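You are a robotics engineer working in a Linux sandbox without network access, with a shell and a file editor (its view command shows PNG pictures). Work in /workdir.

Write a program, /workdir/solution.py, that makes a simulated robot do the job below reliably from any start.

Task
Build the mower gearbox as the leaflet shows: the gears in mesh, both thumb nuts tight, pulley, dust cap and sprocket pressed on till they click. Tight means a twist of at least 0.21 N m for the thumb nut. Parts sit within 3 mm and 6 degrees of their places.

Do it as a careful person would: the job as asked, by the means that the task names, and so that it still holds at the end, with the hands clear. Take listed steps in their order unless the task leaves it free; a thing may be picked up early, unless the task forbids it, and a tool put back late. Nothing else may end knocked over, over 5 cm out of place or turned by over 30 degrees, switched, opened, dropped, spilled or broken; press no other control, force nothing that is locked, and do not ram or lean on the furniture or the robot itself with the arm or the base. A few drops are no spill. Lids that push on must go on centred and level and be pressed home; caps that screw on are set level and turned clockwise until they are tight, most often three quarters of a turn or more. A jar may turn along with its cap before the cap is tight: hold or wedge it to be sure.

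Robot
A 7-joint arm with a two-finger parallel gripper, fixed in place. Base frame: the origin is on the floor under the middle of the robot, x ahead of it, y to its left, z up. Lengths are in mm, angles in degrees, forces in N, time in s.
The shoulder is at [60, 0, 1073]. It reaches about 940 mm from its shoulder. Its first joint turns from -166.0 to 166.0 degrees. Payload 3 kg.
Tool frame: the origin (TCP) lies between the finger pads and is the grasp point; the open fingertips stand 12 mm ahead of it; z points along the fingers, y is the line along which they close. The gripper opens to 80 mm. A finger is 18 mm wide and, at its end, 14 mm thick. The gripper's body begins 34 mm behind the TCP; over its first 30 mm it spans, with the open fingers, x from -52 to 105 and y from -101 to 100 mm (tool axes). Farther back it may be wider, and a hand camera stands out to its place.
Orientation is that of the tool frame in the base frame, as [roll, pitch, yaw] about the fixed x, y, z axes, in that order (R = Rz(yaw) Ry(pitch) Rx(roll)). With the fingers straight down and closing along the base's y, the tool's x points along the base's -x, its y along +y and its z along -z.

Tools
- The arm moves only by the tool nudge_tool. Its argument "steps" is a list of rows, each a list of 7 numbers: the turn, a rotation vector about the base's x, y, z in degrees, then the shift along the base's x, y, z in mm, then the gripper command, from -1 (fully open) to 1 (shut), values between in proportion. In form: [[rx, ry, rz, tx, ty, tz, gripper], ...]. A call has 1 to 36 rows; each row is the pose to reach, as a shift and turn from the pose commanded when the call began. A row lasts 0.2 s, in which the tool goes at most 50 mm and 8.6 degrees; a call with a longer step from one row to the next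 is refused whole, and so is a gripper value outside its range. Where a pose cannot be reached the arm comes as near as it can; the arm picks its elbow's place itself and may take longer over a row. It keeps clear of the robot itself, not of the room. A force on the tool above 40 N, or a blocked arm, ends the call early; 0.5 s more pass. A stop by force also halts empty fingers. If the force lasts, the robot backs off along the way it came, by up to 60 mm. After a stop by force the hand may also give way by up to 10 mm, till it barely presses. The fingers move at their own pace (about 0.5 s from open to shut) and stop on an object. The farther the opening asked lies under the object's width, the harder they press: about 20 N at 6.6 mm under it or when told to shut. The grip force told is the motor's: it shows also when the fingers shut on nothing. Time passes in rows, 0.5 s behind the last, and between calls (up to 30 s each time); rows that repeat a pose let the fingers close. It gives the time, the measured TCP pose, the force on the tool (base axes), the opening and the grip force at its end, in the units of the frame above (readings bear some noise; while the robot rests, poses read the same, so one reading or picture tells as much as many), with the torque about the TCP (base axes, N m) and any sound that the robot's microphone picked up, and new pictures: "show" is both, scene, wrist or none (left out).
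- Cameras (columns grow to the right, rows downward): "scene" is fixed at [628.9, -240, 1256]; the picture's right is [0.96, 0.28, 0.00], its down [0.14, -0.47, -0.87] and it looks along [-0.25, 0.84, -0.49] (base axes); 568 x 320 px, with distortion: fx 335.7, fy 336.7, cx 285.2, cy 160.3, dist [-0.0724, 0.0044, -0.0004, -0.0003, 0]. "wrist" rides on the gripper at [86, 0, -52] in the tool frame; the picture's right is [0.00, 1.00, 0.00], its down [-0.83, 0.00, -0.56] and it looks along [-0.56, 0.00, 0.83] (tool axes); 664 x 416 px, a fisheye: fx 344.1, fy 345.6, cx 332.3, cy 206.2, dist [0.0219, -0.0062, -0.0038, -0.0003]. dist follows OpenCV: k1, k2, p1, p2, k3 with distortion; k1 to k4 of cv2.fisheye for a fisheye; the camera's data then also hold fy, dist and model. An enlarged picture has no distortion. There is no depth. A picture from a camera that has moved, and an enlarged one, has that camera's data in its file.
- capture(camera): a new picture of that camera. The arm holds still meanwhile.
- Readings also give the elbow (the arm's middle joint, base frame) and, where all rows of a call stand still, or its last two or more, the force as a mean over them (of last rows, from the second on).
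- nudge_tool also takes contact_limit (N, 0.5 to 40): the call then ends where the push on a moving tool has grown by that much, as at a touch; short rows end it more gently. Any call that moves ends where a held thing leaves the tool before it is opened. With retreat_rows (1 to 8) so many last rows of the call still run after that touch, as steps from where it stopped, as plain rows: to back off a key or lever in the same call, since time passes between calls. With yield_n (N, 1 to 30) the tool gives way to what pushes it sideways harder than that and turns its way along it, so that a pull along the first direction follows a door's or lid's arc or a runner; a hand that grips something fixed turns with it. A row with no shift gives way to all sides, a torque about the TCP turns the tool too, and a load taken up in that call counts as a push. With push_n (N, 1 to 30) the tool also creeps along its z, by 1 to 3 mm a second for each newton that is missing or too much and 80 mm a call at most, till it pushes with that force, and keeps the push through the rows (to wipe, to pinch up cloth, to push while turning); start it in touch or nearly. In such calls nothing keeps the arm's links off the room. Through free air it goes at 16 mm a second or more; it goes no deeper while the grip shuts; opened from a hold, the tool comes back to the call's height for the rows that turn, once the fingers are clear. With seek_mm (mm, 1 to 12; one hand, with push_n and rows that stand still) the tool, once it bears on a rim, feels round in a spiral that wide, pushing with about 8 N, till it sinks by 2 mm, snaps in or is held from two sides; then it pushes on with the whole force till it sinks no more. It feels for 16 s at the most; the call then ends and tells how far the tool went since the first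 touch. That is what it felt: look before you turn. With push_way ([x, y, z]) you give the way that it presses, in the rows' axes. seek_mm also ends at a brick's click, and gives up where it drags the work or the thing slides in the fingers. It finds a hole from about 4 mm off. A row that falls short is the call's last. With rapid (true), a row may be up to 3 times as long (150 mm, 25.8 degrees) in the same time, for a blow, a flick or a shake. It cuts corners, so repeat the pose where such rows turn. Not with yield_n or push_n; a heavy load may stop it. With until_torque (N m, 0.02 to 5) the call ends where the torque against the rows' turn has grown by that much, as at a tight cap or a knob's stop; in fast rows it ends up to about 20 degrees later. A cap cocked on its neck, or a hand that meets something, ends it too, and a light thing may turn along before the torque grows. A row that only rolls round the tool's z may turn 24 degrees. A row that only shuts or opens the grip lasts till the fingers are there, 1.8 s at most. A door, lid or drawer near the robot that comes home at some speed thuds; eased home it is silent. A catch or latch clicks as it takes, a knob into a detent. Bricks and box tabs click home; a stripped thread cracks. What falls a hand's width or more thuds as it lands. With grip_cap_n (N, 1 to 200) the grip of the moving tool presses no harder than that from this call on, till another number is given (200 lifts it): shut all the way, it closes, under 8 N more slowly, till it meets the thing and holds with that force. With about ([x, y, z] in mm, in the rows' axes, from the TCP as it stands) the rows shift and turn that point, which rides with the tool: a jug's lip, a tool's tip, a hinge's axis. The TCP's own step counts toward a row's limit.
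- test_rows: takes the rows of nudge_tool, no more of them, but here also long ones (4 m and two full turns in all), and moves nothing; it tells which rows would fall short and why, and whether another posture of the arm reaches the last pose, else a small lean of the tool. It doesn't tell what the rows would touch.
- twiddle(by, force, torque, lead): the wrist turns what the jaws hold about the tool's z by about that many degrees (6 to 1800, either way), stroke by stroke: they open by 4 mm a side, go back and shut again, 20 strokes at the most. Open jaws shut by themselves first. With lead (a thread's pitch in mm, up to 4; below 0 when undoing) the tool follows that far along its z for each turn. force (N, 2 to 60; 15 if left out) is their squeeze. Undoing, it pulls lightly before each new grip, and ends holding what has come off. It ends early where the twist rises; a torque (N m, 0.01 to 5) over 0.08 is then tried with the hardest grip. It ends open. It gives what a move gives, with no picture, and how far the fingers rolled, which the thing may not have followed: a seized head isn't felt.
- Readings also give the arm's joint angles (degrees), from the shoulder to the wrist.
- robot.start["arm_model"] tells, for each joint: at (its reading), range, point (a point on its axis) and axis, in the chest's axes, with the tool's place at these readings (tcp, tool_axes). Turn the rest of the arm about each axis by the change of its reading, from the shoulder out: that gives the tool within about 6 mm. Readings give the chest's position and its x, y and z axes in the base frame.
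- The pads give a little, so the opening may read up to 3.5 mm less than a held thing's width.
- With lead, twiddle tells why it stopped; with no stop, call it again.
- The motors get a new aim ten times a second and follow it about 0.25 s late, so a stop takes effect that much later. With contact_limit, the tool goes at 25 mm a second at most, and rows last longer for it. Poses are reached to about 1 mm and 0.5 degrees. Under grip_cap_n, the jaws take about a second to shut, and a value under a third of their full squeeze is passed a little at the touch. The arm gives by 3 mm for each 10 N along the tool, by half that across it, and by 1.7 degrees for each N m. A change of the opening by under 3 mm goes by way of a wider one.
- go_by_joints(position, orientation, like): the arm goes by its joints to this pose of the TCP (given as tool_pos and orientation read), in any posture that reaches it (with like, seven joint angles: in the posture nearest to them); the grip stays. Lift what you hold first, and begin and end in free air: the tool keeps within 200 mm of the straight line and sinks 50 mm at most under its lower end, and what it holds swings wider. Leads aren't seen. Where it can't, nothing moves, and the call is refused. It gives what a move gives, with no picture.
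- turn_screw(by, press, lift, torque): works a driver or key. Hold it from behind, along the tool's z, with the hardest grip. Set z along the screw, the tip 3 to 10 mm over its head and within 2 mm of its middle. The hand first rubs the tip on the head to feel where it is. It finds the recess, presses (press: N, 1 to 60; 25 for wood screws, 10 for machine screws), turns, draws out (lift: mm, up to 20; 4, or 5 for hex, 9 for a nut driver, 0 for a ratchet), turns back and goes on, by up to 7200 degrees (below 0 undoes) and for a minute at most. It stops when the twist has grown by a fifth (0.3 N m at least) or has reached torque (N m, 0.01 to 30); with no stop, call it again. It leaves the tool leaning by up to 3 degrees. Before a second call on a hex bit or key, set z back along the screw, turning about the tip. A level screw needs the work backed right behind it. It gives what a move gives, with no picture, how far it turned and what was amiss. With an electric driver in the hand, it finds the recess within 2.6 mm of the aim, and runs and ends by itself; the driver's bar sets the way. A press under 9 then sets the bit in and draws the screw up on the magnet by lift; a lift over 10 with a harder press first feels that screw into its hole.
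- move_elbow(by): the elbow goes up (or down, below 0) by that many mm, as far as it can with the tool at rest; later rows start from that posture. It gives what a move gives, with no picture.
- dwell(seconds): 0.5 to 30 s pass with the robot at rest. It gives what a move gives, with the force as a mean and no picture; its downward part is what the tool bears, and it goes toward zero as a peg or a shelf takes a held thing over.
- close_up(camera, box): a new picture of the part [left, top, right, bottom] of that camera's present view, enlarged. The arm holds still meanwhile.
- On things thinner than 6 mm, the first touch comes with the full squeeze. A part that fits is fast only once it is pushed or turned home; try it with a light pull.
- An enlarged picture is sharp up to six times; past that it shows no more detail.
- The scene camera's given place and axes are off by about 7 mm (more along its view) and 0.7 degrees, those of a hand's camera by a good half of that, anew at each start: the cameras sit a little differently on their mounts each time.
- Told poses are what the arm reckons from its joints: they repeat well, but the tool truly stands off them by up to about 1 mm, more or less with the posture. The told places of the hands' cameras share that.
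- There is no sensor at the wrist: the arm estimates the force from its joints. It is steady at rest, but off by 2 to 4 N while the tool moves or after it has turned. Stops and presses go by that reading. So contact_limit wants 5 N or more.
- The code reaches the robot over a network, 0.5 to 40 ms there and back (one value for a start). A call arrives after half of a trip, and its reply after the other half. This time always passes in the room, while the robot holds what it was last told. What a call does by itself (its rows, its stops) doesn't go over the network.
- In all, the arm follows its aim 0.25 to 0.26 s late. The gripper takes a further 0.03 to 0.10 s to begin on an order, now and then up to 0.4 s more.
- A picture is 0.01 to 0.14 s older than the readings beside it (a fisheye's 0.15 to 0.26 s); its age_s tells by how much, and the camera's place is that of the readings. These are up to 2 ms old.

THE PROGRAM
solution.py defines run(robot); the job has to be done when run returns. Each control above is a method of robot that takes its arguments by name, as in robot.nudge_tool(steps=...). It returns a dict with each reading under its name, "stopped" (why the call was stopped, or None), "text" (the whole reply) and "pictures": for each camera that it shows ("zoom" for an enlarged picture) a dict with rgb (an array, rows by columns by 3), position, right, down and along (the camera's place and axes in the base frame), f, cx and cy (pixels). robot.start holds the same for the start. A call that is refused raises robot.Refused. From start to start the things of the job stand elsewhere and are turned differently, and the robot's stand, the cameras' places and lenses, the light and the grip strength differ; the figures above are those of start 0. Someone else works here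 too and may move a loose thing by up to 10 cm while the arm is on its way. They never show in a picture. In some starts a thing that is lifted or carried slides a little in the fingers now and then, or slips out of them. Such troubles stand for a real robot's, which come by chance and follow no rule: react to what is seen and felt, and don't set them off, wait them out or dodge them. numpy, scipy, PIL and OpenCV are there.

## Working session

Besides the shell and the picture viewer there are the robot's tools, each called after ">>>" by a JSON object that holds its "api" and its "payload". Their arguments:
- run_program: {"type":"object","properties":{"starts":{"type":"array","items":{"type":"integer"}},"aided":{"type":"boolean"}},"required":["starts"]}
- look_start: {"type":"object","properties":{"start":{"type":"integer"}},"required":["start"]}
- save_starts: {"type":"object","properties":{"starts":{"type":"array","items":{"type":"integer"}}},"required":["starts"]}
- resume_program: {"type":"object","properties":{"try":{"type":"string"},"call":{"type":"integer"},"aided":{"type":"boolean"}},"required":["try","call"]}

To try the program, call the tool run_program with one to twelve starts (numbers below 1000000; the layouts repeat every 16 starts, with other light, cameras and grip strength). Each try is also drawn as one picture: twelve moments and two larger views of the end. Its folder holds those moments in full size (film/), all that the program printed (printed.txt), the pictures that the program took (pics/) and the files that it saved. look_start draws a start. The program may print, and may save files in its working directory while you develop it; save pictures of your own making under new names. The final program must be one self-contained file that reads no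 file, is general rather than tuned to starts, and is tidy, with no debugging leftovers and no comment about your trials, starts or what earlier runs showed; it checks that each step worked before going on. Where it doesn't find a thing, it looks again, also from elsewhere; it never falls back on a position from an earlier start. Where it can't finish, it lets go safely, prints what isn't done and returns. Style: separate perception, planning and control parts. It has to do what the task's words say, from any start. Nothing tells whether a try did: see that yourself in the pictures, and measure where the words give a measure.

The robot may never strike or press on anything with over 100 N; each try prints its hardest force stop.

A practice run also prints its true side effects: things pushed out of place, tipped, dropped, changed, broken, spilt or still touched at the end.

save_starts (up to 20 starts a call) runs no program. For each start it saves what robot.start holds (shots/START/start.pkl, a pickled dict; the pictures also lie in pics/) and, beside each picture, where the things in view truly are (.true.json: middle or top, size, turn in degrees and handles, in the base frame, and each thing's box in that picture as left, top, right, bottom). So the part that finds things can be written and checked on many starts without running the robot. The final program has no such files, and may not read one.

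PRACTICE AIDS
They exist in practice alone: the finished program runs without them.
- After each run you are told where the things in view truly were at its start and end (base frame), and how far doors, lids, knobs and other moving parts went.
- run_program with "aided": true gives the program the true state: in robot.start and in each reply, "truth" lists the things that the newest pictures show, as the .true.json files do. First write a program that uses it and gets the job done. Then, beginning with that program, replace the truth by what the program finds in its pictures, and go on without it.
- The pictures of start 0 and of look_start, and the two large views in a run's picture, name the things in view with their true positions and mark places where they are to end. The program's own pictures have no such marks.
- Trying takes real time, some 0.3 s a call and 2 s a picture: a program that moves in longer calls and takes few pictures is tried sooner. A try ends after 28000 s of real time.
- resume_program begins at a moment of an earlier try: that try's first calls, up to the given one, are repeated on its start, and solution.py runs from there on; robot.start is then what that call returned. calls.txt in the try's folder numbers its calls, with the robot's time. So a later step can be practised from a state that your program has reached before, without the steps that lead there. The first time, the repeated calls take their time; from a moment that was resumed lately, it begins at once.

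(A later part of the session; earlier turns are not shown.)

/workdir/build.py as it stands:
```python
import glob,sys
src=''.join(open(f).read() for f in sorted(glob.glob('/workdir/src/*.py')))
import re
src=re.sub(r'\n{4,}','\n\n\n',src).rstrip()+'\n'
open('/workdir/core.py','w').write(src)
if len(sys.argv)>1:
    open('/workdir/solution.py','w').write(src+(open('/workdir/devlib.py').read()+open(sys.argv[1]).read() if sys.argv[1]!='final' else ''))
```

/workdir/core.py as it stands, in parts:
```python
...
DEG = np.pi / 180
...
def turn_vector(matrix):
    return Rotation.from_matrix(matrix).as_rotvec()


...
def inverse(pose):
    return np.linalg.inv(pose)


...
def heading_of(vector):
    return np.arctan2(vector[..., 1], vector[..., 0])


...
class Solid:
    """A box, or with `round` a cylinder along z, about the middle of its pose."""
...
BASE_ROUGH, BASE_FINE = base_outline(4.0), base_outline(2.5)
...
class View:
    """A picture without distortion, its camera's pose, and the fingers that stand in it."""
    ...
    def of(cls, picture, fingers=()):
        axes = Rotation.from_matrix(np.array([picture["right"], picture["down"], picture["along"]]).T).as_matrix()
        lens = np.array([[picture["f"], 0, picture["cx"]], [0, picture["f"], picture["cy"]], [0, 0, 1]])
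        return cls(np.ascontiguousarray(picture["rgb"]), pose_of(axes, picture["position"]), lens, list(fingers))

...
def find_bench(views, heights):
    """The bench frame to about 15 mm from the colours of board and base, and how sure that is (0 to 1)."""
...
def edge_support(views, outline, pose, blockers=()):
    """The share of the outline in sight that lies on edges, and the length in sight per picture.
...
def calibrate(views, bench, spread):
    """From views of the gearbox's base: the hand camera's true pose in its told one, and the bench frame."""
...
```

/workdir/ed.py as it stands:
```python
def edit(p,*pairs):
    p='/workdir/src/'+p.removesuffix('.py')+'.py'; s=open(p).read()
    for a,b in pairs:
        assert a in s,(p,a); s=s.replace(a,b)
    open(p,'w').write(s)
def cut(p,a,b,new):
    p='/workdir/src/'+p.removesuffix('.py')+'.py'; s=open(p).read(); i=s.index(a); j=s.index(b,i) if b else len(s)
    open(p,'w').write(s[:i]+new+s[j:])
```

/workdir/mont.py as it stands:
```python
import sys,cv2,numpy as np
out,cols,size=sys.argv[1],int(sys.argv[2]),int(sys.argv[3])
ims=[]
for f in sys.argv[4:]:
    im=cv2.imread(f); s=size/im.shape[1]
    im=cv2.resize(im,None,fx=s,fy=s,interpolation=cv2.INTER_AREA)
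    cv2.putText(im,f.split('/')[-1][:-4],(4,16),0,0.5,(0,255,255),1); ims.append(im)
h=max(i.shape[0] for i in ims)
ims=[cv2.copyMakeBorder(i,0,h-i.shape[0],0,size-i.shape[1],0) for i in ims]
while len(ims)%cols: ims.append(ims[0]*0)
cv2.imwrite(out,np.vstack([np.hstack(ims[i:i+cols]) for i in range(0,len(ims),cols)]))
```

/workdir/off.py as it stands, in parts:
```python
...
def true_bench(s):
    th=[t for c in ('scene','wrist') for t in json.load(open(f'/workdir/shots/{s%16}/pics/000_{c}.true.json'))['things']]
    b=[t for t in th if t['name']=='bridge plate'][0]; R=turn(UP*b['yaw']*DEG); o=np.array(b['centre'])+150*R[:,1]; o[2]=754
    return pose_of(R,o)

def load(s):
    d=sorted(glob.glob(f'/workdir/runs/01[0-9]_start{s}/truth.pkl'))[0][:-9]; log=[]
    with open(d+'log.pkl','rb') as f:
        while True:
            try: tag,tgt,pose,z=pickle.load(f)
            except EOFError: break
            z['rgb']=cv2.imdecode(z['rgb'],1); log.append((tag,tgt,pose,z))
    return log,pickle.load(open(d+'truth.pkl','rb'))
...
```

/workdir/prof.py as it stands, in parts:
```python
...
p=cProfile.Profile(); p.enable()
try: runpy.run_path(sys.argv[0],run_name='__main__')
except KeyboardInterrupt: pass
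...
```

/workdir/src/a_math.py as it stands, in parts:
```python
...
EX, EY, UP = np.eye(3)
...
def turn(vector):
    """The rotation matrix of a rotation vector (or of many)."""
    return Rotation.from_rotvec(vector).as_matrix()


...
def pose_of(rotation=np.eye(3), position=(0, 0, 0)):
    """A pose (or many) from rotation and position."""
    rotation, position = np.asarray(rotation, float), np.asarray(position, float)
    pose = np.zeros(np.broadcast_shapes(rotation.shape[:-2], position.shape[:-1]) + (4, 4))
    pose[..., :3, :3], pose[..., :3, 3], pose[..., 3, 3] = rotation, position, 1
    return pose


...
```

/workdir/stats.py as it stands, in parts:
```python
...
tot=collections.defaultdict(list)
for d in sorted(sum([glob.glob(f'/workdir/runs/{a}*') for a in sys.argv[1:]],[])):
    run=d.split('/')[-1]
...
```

```bash
cd /workdir
cat runs/023_start101/log.txt | cut -c1-200; ls runs/023_start101/pics | head -40; for s in 105 107 110 111 102 122 115; do echo == $s; grep -E "TROUBLE|missing" runs/023_start$s/log.txt | cut -c1-200; done; sed -n 1,60p src/c4_survey.py; grep -n "def find_bench" -A28 src/*.py | cut -d- -f3- | cut -c1-200
```

```text
#3 8s go_by_  p=[ 417.6  546.  1015.4] F=[ 0.6 -0.9 -2.1] w=80.0 
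#6 11s go_by_  p=[409.9 449.4 986.7] F=[ 0.8  1.3 -2.3] w=80.0 
#9 16s go_by_  p=[322.  537.2 986.8] F=[-0.8 -0.3  0.2] w=80.0 
#12 26s go_by_  p=[ 415.7  541.6 1020.8] F=[ 0.6  0.1 -1.1] w=80.0 
#15 29s go_by_  p=[408.  445.5 991.1] F=[-0.6 -0.4 -1.8] w=80.0 
#18 33s go_by_  p=[320.3 533.8 991.1] F=[-0.6  0.4  0.6] w=80.0 
#21 44s go_by_  p=[ 412.   539.9 1023.5] F=[ 1.3 -0.7 -1.1] w=80.0 
#24 47s go_by_  p=[403.8 443.5 994.9] F=[ 0.3  0.9 -1. ] w=80.0 
#27 51s go_by_  p=[315.3 531.4 994.6] F=[0.2 1.3 1.1] w=80.0 
000_scene.json
000_scene.png
000_wrist.json
000_wrist.png
001_zoom.json
001_zoom.png
002_zoom.json
002_zoom.png
006_zoom.json
006_zoom.png
009_zoom.json
009_zoom.png
013_zoom.json
013_zoom.png
017_zoom.json
017_zoom.png
020_zoom.json
020_zoom.png
024_zoom.json
024_zoom.png
028_zoom.json
028_zoom.png
031_zoom.json
031_zoom.png
035_zoom.json
035_zoom.png
== 105
missing []
TROUBLE the part is no longer where it was
TROUBLE the part does not go on
TROUBLE the part slipped out of the fingers
TROUBLE the part slipped out of the fingers
== 107
missing []
TROUBLE the part is no longer where it was
== 110
missing []
TROUBLE the part is no longer where it was
== 111
missing ['pillar']
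== 102
missing []
TROUBLE the part slipped out of the fingers
== 122
missing []
== 115
missing []
TROUBLE the part slipped out of the fingers
TROUBLE the part slipped out of the fingers
TROUBLE the fingers met something
TROUBLE the fingers met something
TROUBLE the fingers met something
TROUBLE the fingers met something
TROUBLE the fingers met something
TROUBLE the fingers met something
TROUBLE the fingers met something
TROUBLE the fingers met something
TROUBLE the part slipped out of the fingers
TROUBLE the part slipped out of the fingers
TROUBLE the part slipped out of the fingers
TROUBLE the part slipped out of the fingers


def plan_grid(x, y, pitch, z=0.0):
    """Points of a level grid, in rows along x."""
    xs, ys = np.meshgrid(np.arange(x[0], x[1] + 1, pitch), np.arange(y[0], y[1] + 1, pitch))
    return np.stack([xs, ys, np.full(xs.shape, z)], -1).astype(float)


def placed_grid(pose, grid):
    return grid @ pose[:3, :3].T + pose[:3, 3]


class Palette:
    """Tells colours apart on a scale that runs from the table's hue to the board's, whatever the cast."""

    COLOURS = ("brass", "yellow", "red", "grey", "green", "paper")

    def __init__(self, views, bench):
        def hue_at(x, z):
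            points = carry(bench, np.vstack([plan_grid(x, (-190, 90), 8, z).reshape(-1, 3) * (side, 1, 1)
                                             for side in (-1, 1)]))
            return np.median(np.vstack([view.tones(view.project(points), 1.5)[view.shows(points)]
                                        for view in views]), axis=0)[1:]

        self.table = hue_at((380, 460), TABLE_Z)
        span = hue_at((160, 340), 0) - self.table
        self.scale = np.array([span, (-span[1], span[0])]) / (span @ span)

    def shares(self, view, points):
        """How much the picture shows each of the colours at these points."""
        hue = view.tones(view.project(points), 1.5)[..., 1:]
        warm, purple = np.moveaxis((hue - self.table) @ self.scale.T, -1, 0)
        tinted = ramp(purple, 0.07, 0.17) * ramp(-purple, -1.0, -0.8)
        return np.stack([ramp(warm, 1.3, 1.6) * ramp(-abs(purple + 0.1), -0.7, -0.5),
                         ramp(warm, 1.6, 2.0) * ramp(-purple, 0.6, 0.9),
                         ramp(purple, 1.0, 1.4),
                         tinted * ramp(-warm, -0.5, -0.25),
                         ramp(-purple, 0.3, 0.6) * ramp(-warm, -1.2, -0.9),
                         tinted], -1)

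    def plan(self, views, points):
        """The colours at these points, as the mean over the views that show them."""
        total, count = np.zeros(points.shape[:-1] + (len(self.COLOURS),)), np.zeros(points.shape[:-1])
        for view in views:
            seen = view.covers(points)
            seen[seen] = view.shows(points[seen])
            if seen.any():
                total[seen] += self.shares(view, points[seen])
                count += seen
        return dict(zip(self.COLOURS, np.moveaxis(total / np.maximum(count, 1)[..., None], -1, 0)))

    def likeness(self, views, part):
        """The share of the part's surface that shows in the part's own colour."""
        points = carry(part.pose, (part.kind.skin[::3] - part.kind.middle) * 0.85 + part.kind.middle)
        return self.plan(views, points)[part.kind.colour].mean()


def find_leaflet(views, bench, palette):
    """The pose of the middle of the leaflet's foot, or None where it does not stand by the board."""
    pitch, half = 4.0, 240
src/c1_views.py:86:def find_bench(views, heights):
    """The bench frame to about 15 mm from the colours of board and base, and how sure that is (0 to 1)."""
    pitch, span = 10.0, 1400.0
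    masks = [timber_and_paint(view) for view in views]

    def colours_at(points):
        seen = sum(view.covers(points) for view in views)
        return sum(lookup(mask, view.project(points)) for view, mask in zip(views, masks)) / np.maximum(seen, 1)[..., None]

    def grid(half, step):
        axis = np.arange(-half, half + 1, step)
        return np.stack([*np.meshgrid(axis, axis), np.zeros((len(axis),) * 2)], -1)

    def frame_of(x, y, z, heading):
        return pose_of(turn(heading * UP), (x, y, z))

    best, guess = -np.inf, None
    for height in heights:
        plan = colours_at(grid(span, pitch) + height * UP).astype(np.float32)
        for heading in np.arange(0, 360, 6) * DEG:
            match = cv2.matchTemplate(plan, bench_pattern(grid(480, pitch) @ turn(heading * UP)), cv2.TM_CCORR)
            _, value, _, corner = cv2.minMaxLoc(match)
            if value > best:
                best, guess = value, np.array([*(np.array(corner) * pitch - span + 480), height, heading])
    probes = grid(400, 7.0).reshape(-1, 3)
    probes, weights = probes[bench_pattern(probes).any(1)], bench_pattern(probes)[bench_pattern(probes).any(1)]
    probes[weights[:, 1] > 0, 2] = 15

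    def agreement(state):
```

```bash
cd /workdir && cat src/c1_views.py src/c2_edges.py; python3 mont.py v/m.png 3 440 runs/023_start101/pics/00[12]_zoom.png runs/023_start101/pics/00[69]_zoom.png runs/023_start101/pics/013_zoom.png runs/023_start101/pics/017_zoom.png; head -12 runs/021_start101/log.txt | cut -c1-150
```

```text
# =============================================================================
# Perception
# =============================================================================

def ramp(value, low, high):
    return np.clip((value - low) / (high - low), 0, 1)


def tones_of(rgb):
    """Log brightness, and the logs of red and of blue over green."""
    mixing = np.float32([[1 / 3, 1, 0], [1 / 3, -1, -1], [1 / 3, 0, 1]])
    return (np.log(rgb.reshape(-1, 3) + np.float32(12)) @ mixing).reshape(rgb.shape)


def lookup(image, pixels):
    """The image's values at these pixels (any shape, column and row last); zero outside."""
    flat = np.asarray(pixels, np.float32).reshape(-1, 2)
    padded = np.pad(flat, ((0, -len(flat) % 512), (0, 0))).reshape(-1, 512, 2)
    values = cv2.remap(image, padded, None, cv2.INTER_LINEAR)
    return values.reshape(-1, *image.shape[2:])[:len(flat)].reshape(np.shape(pixels)[:-1] + image.shape[2:])


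@dataclass
class View:
    """A picture without distortion, its camera's pose, and the fingers that stand in it."""

    rgb: np.ndarray
    camera: np.ndarray
    lens: np.ndarray
    fingers: list = field(default_factory=list)

    @classmethod
    def of(cls, picture, fingers=()):
        axes = Rotation.from_matrix(np.array([picture["right"], picture["down"], picture["along"]]).T).as_matrix()
        lens = np.array([[picture["f"], 0, picture["cx"]], [0, picture["f"], picture["cy"]], [0, 0, 1]])
        return cls(np.ascontiguousarray(picture["rgb"]), pose_of(axes, picture["position"]), lens, list(fingers))

    @property
    def eye(self):
        return self.camera[:3, 3]

    def project(self, points):
        rays = self.lens @ self.camera[:3, :3].T @ (np.reshape(points, (-1, 3)) - self.eye).T
        return (rays[:2] / np.maximum(rays[2], 1e-3)).T.reshape(np.shape(points)[:-1] + (2,))

    def covers(self, points, border=2):
        pixels = self.project(points)
        return ((pixels >= border) & (pixels < np.array(self.rgb.shape[1::-1]) - 1 - border)).all(-1)

    def shows(self, points, blockers=()):
        return self.covers(points) & ~hidden(points, self.eye, [*self.fingers, *blockers])

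    def tones(self, pixels, blur):
        """The tones at these pixels, of the picture blurred by so many pixels."""
        blur, flat = max(blur, 0.6), pixels.reshape(-1, 2)
        limit = np.array(self.rgb.shape[1::-1])
        low = np.clip([flat[:, 0].min() - 3 * blur, flat[:, 1].min() - 3 * blur], 0, limit - 2).astype(int)
        high = np.clip([flat[:, 0].max() + 3 * blur + 2, flat[:, 1].max() + 3 * blur + 2], low + 2, limit).astype(int)
        part = cv2.GaussianBlur(self.rgb[low[1]:high[1], low[0]:high[0]].astype(np.float32), (0, 0), blur)
        return tones_of(lookup(part, pixels - low))

    def grain_at(self, point):
        """The size of a pixel at a point."""
        return (point - self.eye) @ self.camera[:3, 2] / self.lens[0, 0]


def timber_and_paint(view):
    """How much each pixel looks like the wooden board, and like the green castings."""
    _, red, blue = np.moveaxis(tones_of(view.rgb), -1, 0)
    timber = ramp(red - blue, 0.15, 0.35) * ramp(red, -0.03, 0.03)
    paint = ramp(-red, 0.15, 0.3) * ramp(-blue, 0.08, 0.2)
    return np.dstack([timber, paint])


def bench_pattern(points):
    """The weights of timber and paint that speak for the bench, at points of the bench frame."""
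    x, y = points[..., 0], points[..., 1]
    base, bridge = (abs(x) < 127) & (abs(y) < 41), (abs(x) < 115) & (abs(y - BRIDGE_REST[1]) < 20)
    board, around = (abs(x) < 360) & (abs(y + 50) < 155), (abs(x) < 400) & (abs(y + 50) < 195)
    timber = np.select([base | bridge, board, around], [-1, 1, -1], 0)
    paint = np.select([base, bridge, around], [6, 3, -1], 0)
    return np.stack([timber, paint], -1).astype(np.float32)


def find_bench(views, heights):
    """The bench frame to about 15 mm from the colours of board and base, and how sure that is (0 to 1)."""
    pitch, span = 10.0, 1400.0
    masks = [timber_and_paint(view) for view in views]

    def colours_at(points):
        seen = sum(view.covers(points) for view in views)
        return sum(lookup(mask, view.project(points)) for view, mask in zip(views, masks)) / np.maximum(seen, 1)[..., None]

    def grid(half, step):
        axis = np.arange(-half, half + 1, step)
        return np.stack([*np.meshgrid(axis, axis), np.zeros((len(axis),) * 2)], -1)

    def frame_of(x, y, z, heading):
        return pose_of(turn(heading * UP), (x, y, z))

    best, guess = -np.inf, None
    for height in heights:
        plan = colours_at(grid(span, pitch) + height * UP).astype(np.float32)
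        for heading in np.arange(0, 360, 6) * DEG:
            match = cv2.matchTemplate(plan, bench_pattern(grid(480, pitch) @ turn(heading * UP)), cv2.TM_CCORR)
            _, value, _, corner = cv2.minMaxLoc(match)
            if value > best:
                best, guess = value, np.array([*(np.array(corner) * pitch - span + 480), height, heading])
    probes = grid(400, 7.0).reshape(-1, 3)
    probes, weights = probes[bench_pattern(probes).any(1)], bench_pattern(probes)[bench_pattern(probes).any(1)]
    probes[weights[:, 1] > 0, 2] = 15

    def agreement(state):
        return (colours_at(carry(frame_of(*state), probes)) * weights).sum() / weights.clip(0).sum()

    moves = np.vstack([np.zeros(4), np.eye(4), -np.eye(4)]) * [1, 1, 1, 0.004]
    for step in np.repeat([8, 4, 2, 1], 8):
        guess = max(guess + step * moves, key=agreement)
    return frame_of(*guess), agreement(guess)



TONE_WEIGHTS = np.float32([1, 2.2, 2.2])


@dataclass
class Matches:
    """Outline points in sight, the way across the edge at each, how far off an edge lies and how clear it is."""

    points: np.ndarray
    across: np.ndarray
    offset: np.ndarray
    clarity: np.ndarray
    grain: float

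    def support(self, tolerance=0.35):
        return self.clarity * np.exp(-0.5 * (self.offset / max(tolerance, self.grain)) ** 2)


def match_edges(view, outline, pose, reach, blockers=()):
    """Looks up to `reach` to both sides of the outline for an edge that runs the same way."""
    points, along, in_sight = outline.seen_from(carry(inverse(pose), view.eye)[None])
    points, along = carry(pose, points[0]), along @ pose[:3, :3].T
    rays = unit(points - view.eye)
    keep = in_sight[0] & (np.linalg.norm(np.cross(rays, along), axis=1) > 0.3)
    keep[keep] = view.shows(points[keep], blockers)
    points, across = points[keep], unit(np.cross(rays, along)[keep])
    grain = abs(view.grain_at(pose[:3, 3]))
    if not keep.any():
        return Matches(points, across, np.zeros(0), np.zeros(0), grain)
    step = max(0.7 * grain, reach / 7)
    offsets = np.arange(-9, 10) * step
    pixels = view.project(points)
    outward, onward = (np.float32(view.project(points + step * way) - pixels)
                       for way in (across, 1.5 * np.cross(across, rays[keep])))
    samples = np.float32(pixels)[:, None] + outward[:, None] * np.arange(-9, 10, dtype=np.float32)[:, None]
    tones = view.tones(np.stack([samples + k * onward[:, None] for k in (-1, 0, 1)]), 0.6 * step / grain)
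    mean = (tones[0] + tones[1] + tones[2]) / 3
    rise, drift = (mean[:, 2:] - mean[:, :-2]) ** 2 @ TONE_WEIGHTS, (tones[2] - tones[0])[:, 1:-1] ** 2 @ TONE_WEIGHTS
    strength = np.sqrt(np.maximum(rise - drift, 0))
    before, middle, after = strength[:, :-2], strength[:, 1:-1], strength[:, 2:]
    clarity = (middle > before) * (middle >= after) * middle ** 2 / (middle ** 2 + 0.05 ** 2)
    places = offsets[2:-2] + step * 0.5 * (after - before) / np.maximum(2 * middle - before - after, 1e-6)
    best = np.argmax(clarity * np.sqrt(middle) * np.exp(-2 * (offsets[2:-2] / reach) ** 2), axis=1)
    rows = np.arange(len(points))
    return Matches(points, across, places[rows, best].clip(-10 * step, 10 * step), clarity[rows, best], grain)


def fit_outline(views, outline, pose, reaches, centre, slack=(20, 20, 20, 0.5, 0.5, 0.5), blockers=()):
    """The pose at which the outline lies best on the pictures' edges.

    `slack` is how far the given pose may be off along, and about, its own axes through `centre`.
    """
    stiffness = np.diag(1 / np.square(slack))
    moved = np.zeros(6)
    for reach in reaches:
        found = [match_edges(view, outline, pose, reach, blockers) for view in views]
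        points = carry(inverse(pose), np.vstack([m.points for m in found])) - centre
        across = np.vstack([m.across for m in found]) @ pose[:3, :3]
        offset, clarity = np.hstack([m.offset for m in found]), np.hstack([m.clarity for m in found])
        rows, change = np.c_[across, np.cross(points, across)], np.zeros(6)
        for width in (reach / 2, reach / 3, reach / 4):
            weighted = rows.T * clarity / (1 + ((offset - rows @ change) / width) ** 2) ** 2
            change = np.linalg.solve(weighted @ rows + stiffness, weighted @ offset - stiffness @ moved)
        moved += change
        pose = pose @ shifted(turned(np.eye(4), change[3:], centre), change[:3])
    return pose


def edge_support(views, outline, pose, blockers=()):
    """The share of the outline in sight that lies on edges, and the length in sight per picture.

    The directions of the edges count about alike, so that a straight line does not pass for a part.
    """
    hits, counts = [], []
    for view in views:
        found = match_edges(view, outline, pose, 0.9, blockers)
        groups = (heading_of(found.across @ view.camera[:3, :3]) % np.pi * 6 / np.pi).astype(int) % 6
        hits.append(np.bincount(groups, found.support(), 6))
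        counts.append(np.bincount(groups, minlength=6))
    hits, counts = np.array(hits), np.array(counts)
    weights = np.minimum(counts, counts.mean(1, keepdims=True) * 0.6)
    share = (hits / np.maximum(counts, 1) * weights).sum() / max(weights.sum(), 12)
    return share, weights.sum() / 0.6 * outline.pitch / len(views)


class Patch:
    """What a view shows round a point, as maps of how near an edge of each direction lies."""

    DIRECTIONS = 8

    def __init__(self, view, centre, radius, grain):
        self.view, self.centre, self.grain = view, centre, grain
        self.depth = np.linalg.norm(centre - view.eye)
        ray = unit(centre - view.eye)
        right = unit(np.cross(view.camera[:3, 1], ray))
        self.axes = np.array([right, np.cross(ray, right), ray])
        self.half = int(radius / grain) + 2
        steps = np.arange(-2 * self.half, 2 * self.half + 1) * grain / 2
        plane = centre + steps[:, None] * self.axes[0] + steps[:, None, None] * self.axes[1]
        tones = view.tones(view.project(plane), 0.3 * grain / view.grain_at(centre))
        dx, dy = (cv2.Sobel(tones, -1, *order, scale=1 / 4) for order in ((1, 0), (0, 1)))
        cosine, sine = (dx * dx - dy * dy) @ TONE_WEIGHTS, 2 * (dx * dy) @ TONE_WEIGHTS
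        square, block = np.hypot(cosine, sine) + 1e-9, np.ones((3, 3))
        strength = np.sqrt(square)
        clarity = strength / (strength + 0.08) * ramp(strength / cv2.dilate(strength, block), 0.5, 0.9)
        clarity *= cv2.erode(np.float32(view.covers(plane)), block, iterations=2)
        angles = np.arange(self.DIRECTIONS, dtype=np.float32) * 2 * np.pi / self.DIRECTIONS
        maps = [clarity * np.maximum((cosine * np.cos(angle) + sine * np.sin(angle)) / square, 0) ** 2 for angle in angles]
        maps = np.array([cv2.GaussianBlur(cv2.dilate(one, block), (0, 0), 1)[::2, ::2] for one in maps])
        self.maps = maps - 0.5 * maps.mean(0)

    def cells(self, points):
        """Where points fall, in cells from the middle."""
        rays = (points - self.view.eye) @ self.axes.T
        return rays[..., :2] / rays[..., 2:] * self.depth / self.grain

    def agreement(self, outline, poses, shifts):
        """For each pose and each shift of it: how well the outline in sight lies on edges."""
        points, along, in_sight = outline.seen_from(carry(inverse(poses), self.view.eye))
        points = carry(poses, points)
        cells = self.cells(points)
        way = self.cells(points + along @ np.swapaxes(poses[:, :3, :3], 1, 2)) - cells
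        in_sight &= np.linalg.norm(way, axis=-1) * self.grain > 0.3
        bins = np.round((heading_of(way) / np.pi + 0.5) * self.DIRECTIONS).astype(int) % self.DIRECTIONS
        slid = np.round(self.cells(self.centre + shifts)).astype(int)
        span = np.abs(slid).max()
        windows = np.lib.stride_tricks.sliding_window_view(
            np.pad(self.maps, ((0, 0), (span, span), (span, span))), (2 * span + 1,) * 2, (1, 2))
        cells = np.clip(np.round(cells).astype(int) + self.half, 0, 2 * self.half)
        sums = [windows[b[s], c[s, 1], c[s, 0]].sum(0) / (s.sum() + 10) for b, c, s in zip(bins, cells, in_sight)]
        return np.array(sums)[:, slid[:, 1] + span, slid[:, 0] + span]


def shift_grid(spread, step, heights=(0,)):
    axis = np.arange(-int(spread / step), int(spread / step) + 1) * step
    shifts = np.stack(np.meshgrid(axis, axis, heights), -1).reshape(-1, 3)
    return shifts[np.hypot(shifts[:, 0], shifts[:, 1]) <= spread + step / 2]


def search_outline(views, outline, poses, shifts, centre, size, grain):
    """Each pose with the shift that suits it best, and how well that suits."""
    radius = size + np.linalg.norm(shifts, axis=1).max() + np.ptp(poses[:, 2, 3]) / 4
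    patches = [Patch(view, centre, radius, grain) for view in views]
    best, merit = [], []
    for some in np.array_split(poses, len(poses) // 100 + 1):
        total = sum(patch.agreement(outline, some, shifts) for patch in patches) / len(patches)
        best.append(shifted(some, shifts[total.argmax(1)]))
        merit.append(total.max(1))
    return np.concatenate(best), np.concatenate(merit)


def calibrate(views, bench, spread):
    """From views of the gearbox's base: the hand camera's true pose in its told one, and the bench frame."""
    headings = bench @ pose_of(turn(np.outer(np.arange(-5, 6) * DEG, UP)))
    centre = carry(bench, BASE_TOP * UP)
    starts = []
    for view in views:
        poses, merit = search_outline([view], BASE_ROUGH, headings, shift_grid(spread, 1.5), centre, 135, 1.8)
        starts.append(fit_outline([view], BASE_FINE, poses[merit.argmax()], (3, 3, 2, 2, 1.2), BASE_TOP * UP,
                                  (5, 5, 5, 0.01, 0.01, 0.02)))

    def unpack(state):
        return (pose_of(turn(state[:3] / 300), state[3:6]),
                turned(shifted(bench, state[6:9]), UP * state[9] / 100, centre))

    def misses(state):
        mount, frame = unpack(state)
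        gaps = [weight * np.sum(normals * carry(inverse(view.camera @ mount) @ frame, points), axis=1)
                for view, points, normals, weight in planes]
        return np.hstack([*gaps, state[:6] / 20])

    state = np.zeros(10)
    for reach in (1.5, 1.0):
        planes = []
        for view, pose in zip(views, starts):
            m = match_edges(view, BASE_FINE, pose, reach)
            rays = m.points + m.offset[:, None] * m.across - view.eye
            normals = unit(np.cross(rays, np.cross(m.across, rays))) @ view.camera[:3, :3]
            planes.append((view, carry(inverse(pose), m.points), normals, m.support(0.6)))
        state = optimize.least_squares(misses, state).x
        state = optimize.least_squares(misses, state, loss="cauchy", f_scale=0.4).x
        mount, frame = unpack(state)
        starts = [view.camera @ inverse(view.camera @ mount) @ frame for view in views]
    return unpack(state)
#3 8s go_by_  p=[ 416.1  546.8 1016. ] F=[ 1.3 -0.3 -1.7] w=80.0 
#6 11s go_by_  p=[408.3 450.5 986.7] F=[ 0.7  0.9 -2.4] w=80.0 
#9 16s go_by_  p=[321.  539.1 986.5] F=[-0.3  0.1  1.2] w=80.0 
#12 25s go_by_  p=[ 414.2  542.7 1019.5] F=[ 2.1  0.5 -0.9] w=80.0 
#15 28s go_by_  p=[406.8 446.4 990.4] F=[ 1.1  0.5 -0.6] w=80.0 
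#18 32s go_by_  p=[318.2 534.  990.5] F=[0.  1.4 0.2] w=80.0 
#21 42s go_by_  p=[ 414.1  538.  1025.8] F=[-0.4 -0.5 -0.6] w=80.0 
#24 45s go_by_  p=[406.6 441.6 996.3] F=[ 0.3 -0.5 -0.6] w=80.0 
#27 50s go_by_  p=[318.  528.5 996.5] F=[ 0.5 -0.1  0.9] w=80.0 
#30 53s go_by_  p=[404.9 539.  906.2] F=[0.8 0.1 0.9] w=80.0 
#33 56s go_by_  p=[405.1 534.2 906.1] F=[-0.6  0.4  0.8] w=80.0 
#36 60s go_by_  p=[410.9 533.4 906.3] F=[ 0.1 -0.5 -2.4] w=80.0 
```

View /workdir/v/m.png

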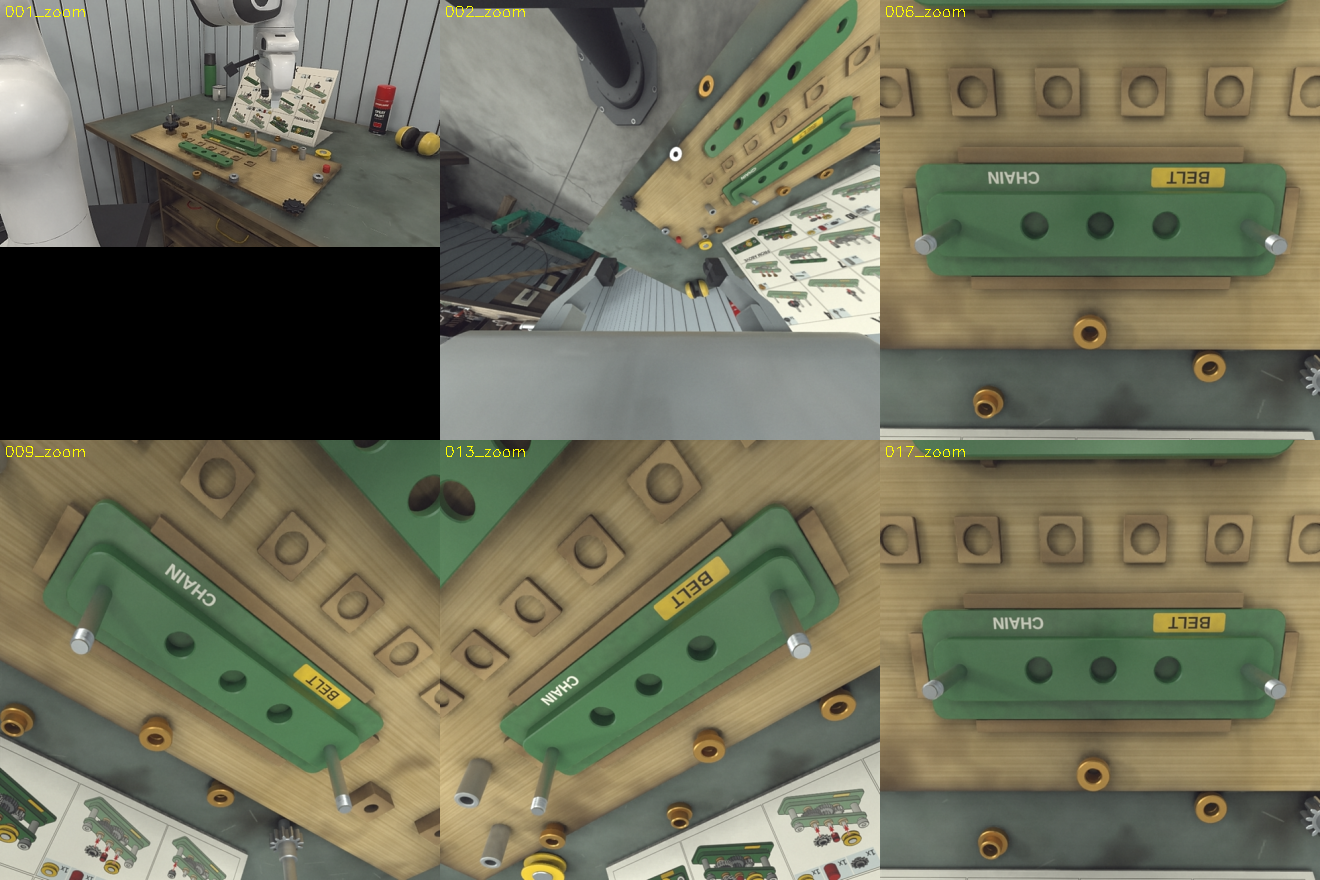

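```bash
cd /workdir && export OMP_NUM_THREADS=1 OPENBLAS_NUM_THREADS=1 && cat > t33.py <<'EOF'
from off import *
import sys
from PIL import Image
def wide(run):
    out=[]
    for n in ('001','002'):
        d=json.load(open(f'/workdir/runs/{run}/pics/{n}_zoom.json')); d['rgb']=np.array(Image.open(f'/workdir/runs/{run}/pics/{n}_zoom.png').convert('RGB')); out.append(View.of(d))
    return out
def first_views(run,n):
    out=[]
    with open(f'/workdir/runs/{run}/views.pkl','rb') as f:
        for _ in range(n):
            d=pickle.load(f); out.append(View(cv2.imdecode(d['jpg'],1),d['camera'],d['lens'],[Solid(p,h) for p,h in d['fingers']]))
    return out
if __name__=='__main__':
  for d in sorted(sum([glob.glob(f'/workdir/runs/{a}*') for a in sys.argv[1:]],[])):
    run=d.split('/')[-1]; T=true_bench(int(run.split('start')[1])); V=first_views(run,3)
    B,ag=find_bench(wide(run),(700,760,820)); e=inverse(T)@B
    ch,b=calibrate(V,B,60); f=inverse(T)@b
    print(run,'rough',e[:3,3].round(),round(heading_of(e[:3,0])/DEG,1),round(ag,2),'cal',f[:3,3].round(1),round(heading_of(f[:3,0])/DEG,1),'sup %.2f'%edge_support([replace(v,camera=v.camera@ch) for v in V],BASE_FINE,b)[0],'mount',(turn_vector(ch[:3,:3])/DEG).round(1),ch[:3,3].round(1),flush=True)
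EOF
(timeout 500 python3 t33.py 021 > v/t33a.txt 2>&1 &); timeout 500 python3 t33.py 023; sleep 5; cat v/t33a.txt
```

```text
023_start101 rough [ -1.  12. -21.] 0.0 0.73 cal [-5.1 -7.3  2. ] -11.5 sup 0.29 mount [-0.8 -7.7  8.9] [ 39.6  -5.6 -14.7]
023_start102 rough [ -6.  -2. -11.] -0.7 0.79 cal [-0.9  0.1 -1.7] 0.4 sup 0.72 mount [-0.5  0.5 -0.8] [-4.1  2.3  0.4]
023_start105 rough [  4.   6. -14.] -0.2 0.72 cal [ 0.5  0.3 -0.2] -0.5 sup 0.75 mount [0.3 0.1 0.4] [ 1.9 -2.8 -6.9]
023_start107 rough [ 0.  8. -6.] 0.2 0.76 cal [-0.2 -1.2 -0.6] -0.0 sup 0.80 mount [ 0.1 -0.5 -0. ] [-0.5 -3.6  0.8]
023_start110 rough [-4. -4. -4.] 0.5 0.77 cal [ 0.4 -1.3 -0.4] -0.1 sup 0.80 mount [-0.3  0.3 -0. ] [ 2.7  2.6 -4. ]
023_start111 rough [-10.   7. -12.] -0.2 0.8 cal [-1.3  1.6  0.4] 0.0 sup 0.81 mount [ 0.  -0.  -0.3] [-2.1  4.   0.2]
023_start115 rough [1. 2. 1.] 0.0 0.75 cal [ 0.2 -0.9 -0.4] -0.1 sup 0.79 mount [-0.  -0.1  0.2] [ 1.4 -4.9 -3.9]
023_start122 rough [ 1.  3. -6.] -1.2 0.73 cal [ 1.1 -0.5 -0.4] -0.4 sup 0.76 mount [-0.2  0.1 -0.1] [-2.2  2.2 -5.8]
021_start100 rough [ 4.  3. -6.] -0.2 0.74 cal [ 1.  -2.6 -1.6] -0.0 sup 0.76 mount [-0.2  0.2  0.2] [ 2.4 -2.6 -4.5]
021_start101 rough [ -2.  12. -21.] 0.0 0.73 cal [-3.7 -8.   0.8] -9.8 sup 0.29 mount [-0.8 -7.1  6.8] [ 35.8  -6.9 -15.1]
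021_start102 rough [ -6.  -2. -11.] -0.7 0.79 cal [-0.7  0.4 -0.6] 0.9 sup 0.69 mount [-0.5  0.8 -1.1] [-5.1  3.1 -0.5]
021_start104 rough [-5.  2. -2.] -0.7 0.71 cal [ 0.3  0.5 -0.7] -0.4 sup 0.70 mount [0.3 0.2 0.8] [-3.3 -3.9  1. ]
021_start106 rough [-9.  2.  6.] -1.2 0.75 cal [-1.4  0.9 -0.3] -0.3 sup 0.79 mount [-0.6 -0.4  0. ] [-2.7 -4.5  6. ]
021_start12 rough [ 2.  1. -8.] 0.9 0.77 cal [ 1.   0.9 -0.6] -0.4 sup 0.80 mount [-0.3 -0.1  0.1] [-0.2 -1.6 -4.9]
021_start96 rough [ 2.  1. -3.] -0.2 0.77 cal [ 0.2 -1.7 -0.9] 0.3 sup 0.77 mount [-0.1  0.1 -0.3] [ 3.3 -3.7  2.4]
021_start98 rough [ -5.  12. -12.] -0.7 0.82 cal [ 0.2  1.8 -0.3] -0.0 sup 0.76 mount [-0.5 -0.2  0.1] [-2.8 -0.  -7.5]
```

```bash
cd /workdir && export OMP_NUM_THREADS=1 OPENBLAS_NUM_THREADS=1 && cat > /tmp/e3.py <<'EOF'
from ed import *
edit('c2_edges',('''    headings = bench @ pose_of(turn(np.outer(np.arange(-5, 6) * DEG, UP)))
''','''    rises = np.arange(-int(spread / 15), int(spread / 15) + 1) * 11
    guesses = np.concatenate([bench @ pose_of(turn(np.outer(np.arange(-5, 6) * DEG, UP)), rise * UP) for rise in rises])
'''),('BASE_ROUGH, headings, shift_grid','BASE_ROUGH, guesses, shift_grid'))
EOF
python3 /tmp/e3.py; python3 build.py; grep -n "def pose_of" -A10 src/a_math.py; cat > t34.py <<'EOF'
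from t33 import *
rng=np.random.default_rng(0)
for run in sys.argv[1:]:
    T=true_bench(int(run.split('start')[1])); V=first_views(run,3)
    for dz in (-38,-21,-5,16,33):
        B=T@pose_of(turn(UP*rng.uniform(-3,3)*DEG),(*rng.uniform(-25,25,2),dz)); t=time.time()
        ch,b=calibrate(V,B,60); f=inverse(T)@b
        print(run,dz,'cal',f[:3,3].round(1),round(heading_of(f[:3,0])/DEG,1),'sup %.2f'%edge_support([replace(v,camera=v.camera@ch) for v in V],BASE_FINE,b)[0],'mount',(turn_vector(ch[:3,:3])/DEG).round(1),ch[:3,3].round(1),'%.0fs'%(time.time()-t),flush=True)
EOF
(timeout 500 python3 t34.py 021_start102 021_start104 023_start122 > v/t34a.txt 2>&1 &); timeout 500 python3 t34.py 023_start101 023_start105 023_start111; sleep 8; cat v/t34a.txt
```

```text
40:def pose_of(rotation=np.eye(3), position=(0, 0, 0)):
41-    """A pose (or many) from rotation and position."""
42-    rotation, position = np.asarray(rotation, float), np.asarray(position, float)
43-    pose = np.zeros(np.broadcast_shapes(rotation.shape[:-2], position.shape[:-1]) + (4, 4))
44-    pose[..., :3, :3], pose[..., :3, 3], pose[..., 3, 3] = rotation, position, 1
45-    return pose
46-
47-
48-def inverse(pose):
49-    return np.linalg.inv(pose)
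50-
023_start101 -38 cal [-0.5 -1.  -0.9] 1.0 sup 0.73 mount [-0.1  0.2 -0.9] [-2.4 -3.3  6.6] 2s
023_start101 -21 cal [-0.8 -0.9 -1.3] 0.9 sup 0.71 mount [-0.2  0.1 -0.8] [-1.7 -3.5  7.1] 1s
023_start101 -5 cal [-0.6 -0.9 -1.1] 0.9 sup 0.72 mount [-0.2  0.2 -0.9] [-2.1 -3.5  6.9] 1s
023_start101 16 cal [ -0.1 -14.9   4.2] 1.0 sup 0.36 mount [-0.   0.2 -1. ] [ -2.7 -13.9  -3.3] 1s
023_start101 33 cal [ 2.9 -3.1 -8. ] -0.1 sup 0.59 mount [-0.1 -0.1  0. ] [-5.1 -7.7 12.3] 1s
023_start105 -38 cal [ 0.5  0.3 -0.3] -0.7 sup 0.75 mount [0.3 0.  0.7] [ 2.1 -2.9 -6.8] 1s
023_start105 -21 cal [ 0.6  0.2 -0.2] -0.2 sup 0.75 mount [0.3 0.2 0.2] [ 1.2 -2.9 -7. ] 1s
023_start105 -5 cal [ 0.5  0.3 -0.2] -0.5 sup 0.75 mount [0.3 0.  0.5] [ 1.9 -2.7 -6.9] 1s
023_start105 16 cal [ 0.6  0.3 -0.4] -0.6 sup 0.75 mount [0.3 0.  0.6] [ 1.9 -3.  -6.7] 1s
023_start105 33 cal [ 0.5  0.3 -0.2] -0.5 sup 0.75 mount [0.3 0.1 0.4] [ 1.9 -2.8 -6.9] 1s
023_start111 -38 cal [-1.3  1.6  0.4] 0.1 sup 0.81 mount [ 0.  -0.  -0.3] [-2.   4.   0.3] 1s
023_start111 -21 cal [-1.3  1.6  0.4] 0.1 sup 0.81 mount [ 0.  -0.  -0.3] [-2.   4.   0.3] 2s
023_start111 -5 cal [-2.5  2.3  0.5] 1.0 sup 0.57 mount [ 0.   0.6 -1. ] [-4.8  4.9  1.8] 2s
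023_start111 16 cal [-1.3  1.6  0.4] 0.1 sup 0.81 mount [ 0.  -0.  -0.3] [-2.   4.   0.3] 2s
023_start111 33 cal [-1.3  1.6  0.4] 0.1 sup 0.81 mount [ 0.  -0.  -0.3] [-2.   4.   0.3] 2s
021_start102 -38 cal [-1.1  0.6 -0.9] 1.0 sup 0.67 mount [-0.6  0.7 -1.3] [-4.6  3.  -0.1] 1s
021_start102 -21 cal [-9.   3.5 -5.9] 0.6 sup 0.41 mount [-0.5  1.  -0.9] [-2.   5.  10.1] 2s
021_start102 -5 cal [-1.1  0.7 -0.9] 1.0 sup 0.67 mount [-0.6  0.8 -1.3] [-4.8  3.  -0. ] 1s
021_start102 16 cal [-1.   0.  -0.5] 0.3 sup 0.66 mount [-0.6  0.7 -0.6] [-5.2  2.7 -1.3] 1s
021_start102 33 cal [-0.9 -0.2 -0.6] -0.0 sup 0.64 mount [-0.6  0.5 -0.3] [-4.1  2.3 -1.2] 2s
021_start104 -38 cal [ 0.5  0.5 -0.9] -0.6 sup 0.69 mount [0.2 0.1 1. ] [-3.2 -4.4  1.3] 2s
021_start104 -21 cal [ 0.3  0.5 -0.7] -0.4 sup 0.70 mount [0.3 0.1 0.8] [-3.2 -3.9  1. ] 1s
021_start104 -5 cal [ 0.3  0.5 -0.7] -0.4 sup 0.70 mount [0.3 0.2 0.8] [-3.3 -3.9  1.1] 1s
021_start104 16 cal [ 0.4  0.5 -0.8] -0.6 sup 0.70 mount [0.2 0.1 1. ] [-3.1 -4.2  1.3] 1s
021_start104 33 cal [ 0.3  0.5 -0.7] -0.4 sup 0.70 mount [0.3 0.2 0.7] [-3.4 -4.   1.1] 1s
023_start122 -38 cal [ 1.3 -0.6 -0.3] -0.1 sup 0.75 mount [-0.2  0.2 -0.3] [-2.3  2.3 -6.2] 1s
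023_start122 -21 cal [ 1.1 -0.5 -0.4] -0.4 sup 0.76 mount [-0.2  0.1 -0.1] [-2.2  2.3 -5.8] 1s
023_start122 -5 cal [-2.5 -2.4 -7.2] 0.2 sup 0.60 mount [-0.2  0.3 -0.6] [ 1.1 -1.8 -0.1] 2s
023_start122 16 cal [ 1.1 -0.5 -0.4] -0.4 sup 0.76 mount [-0.2  0.1 -0.1] [-2.2  2.2 -5.8] 2s
023_start122 33 cal [ 1.1 -0.5 -0.4] -0.4 sup 0.76 mount [-0.2  0.1 -0.1] [-2.3  2.2 -5.8] 1s
```

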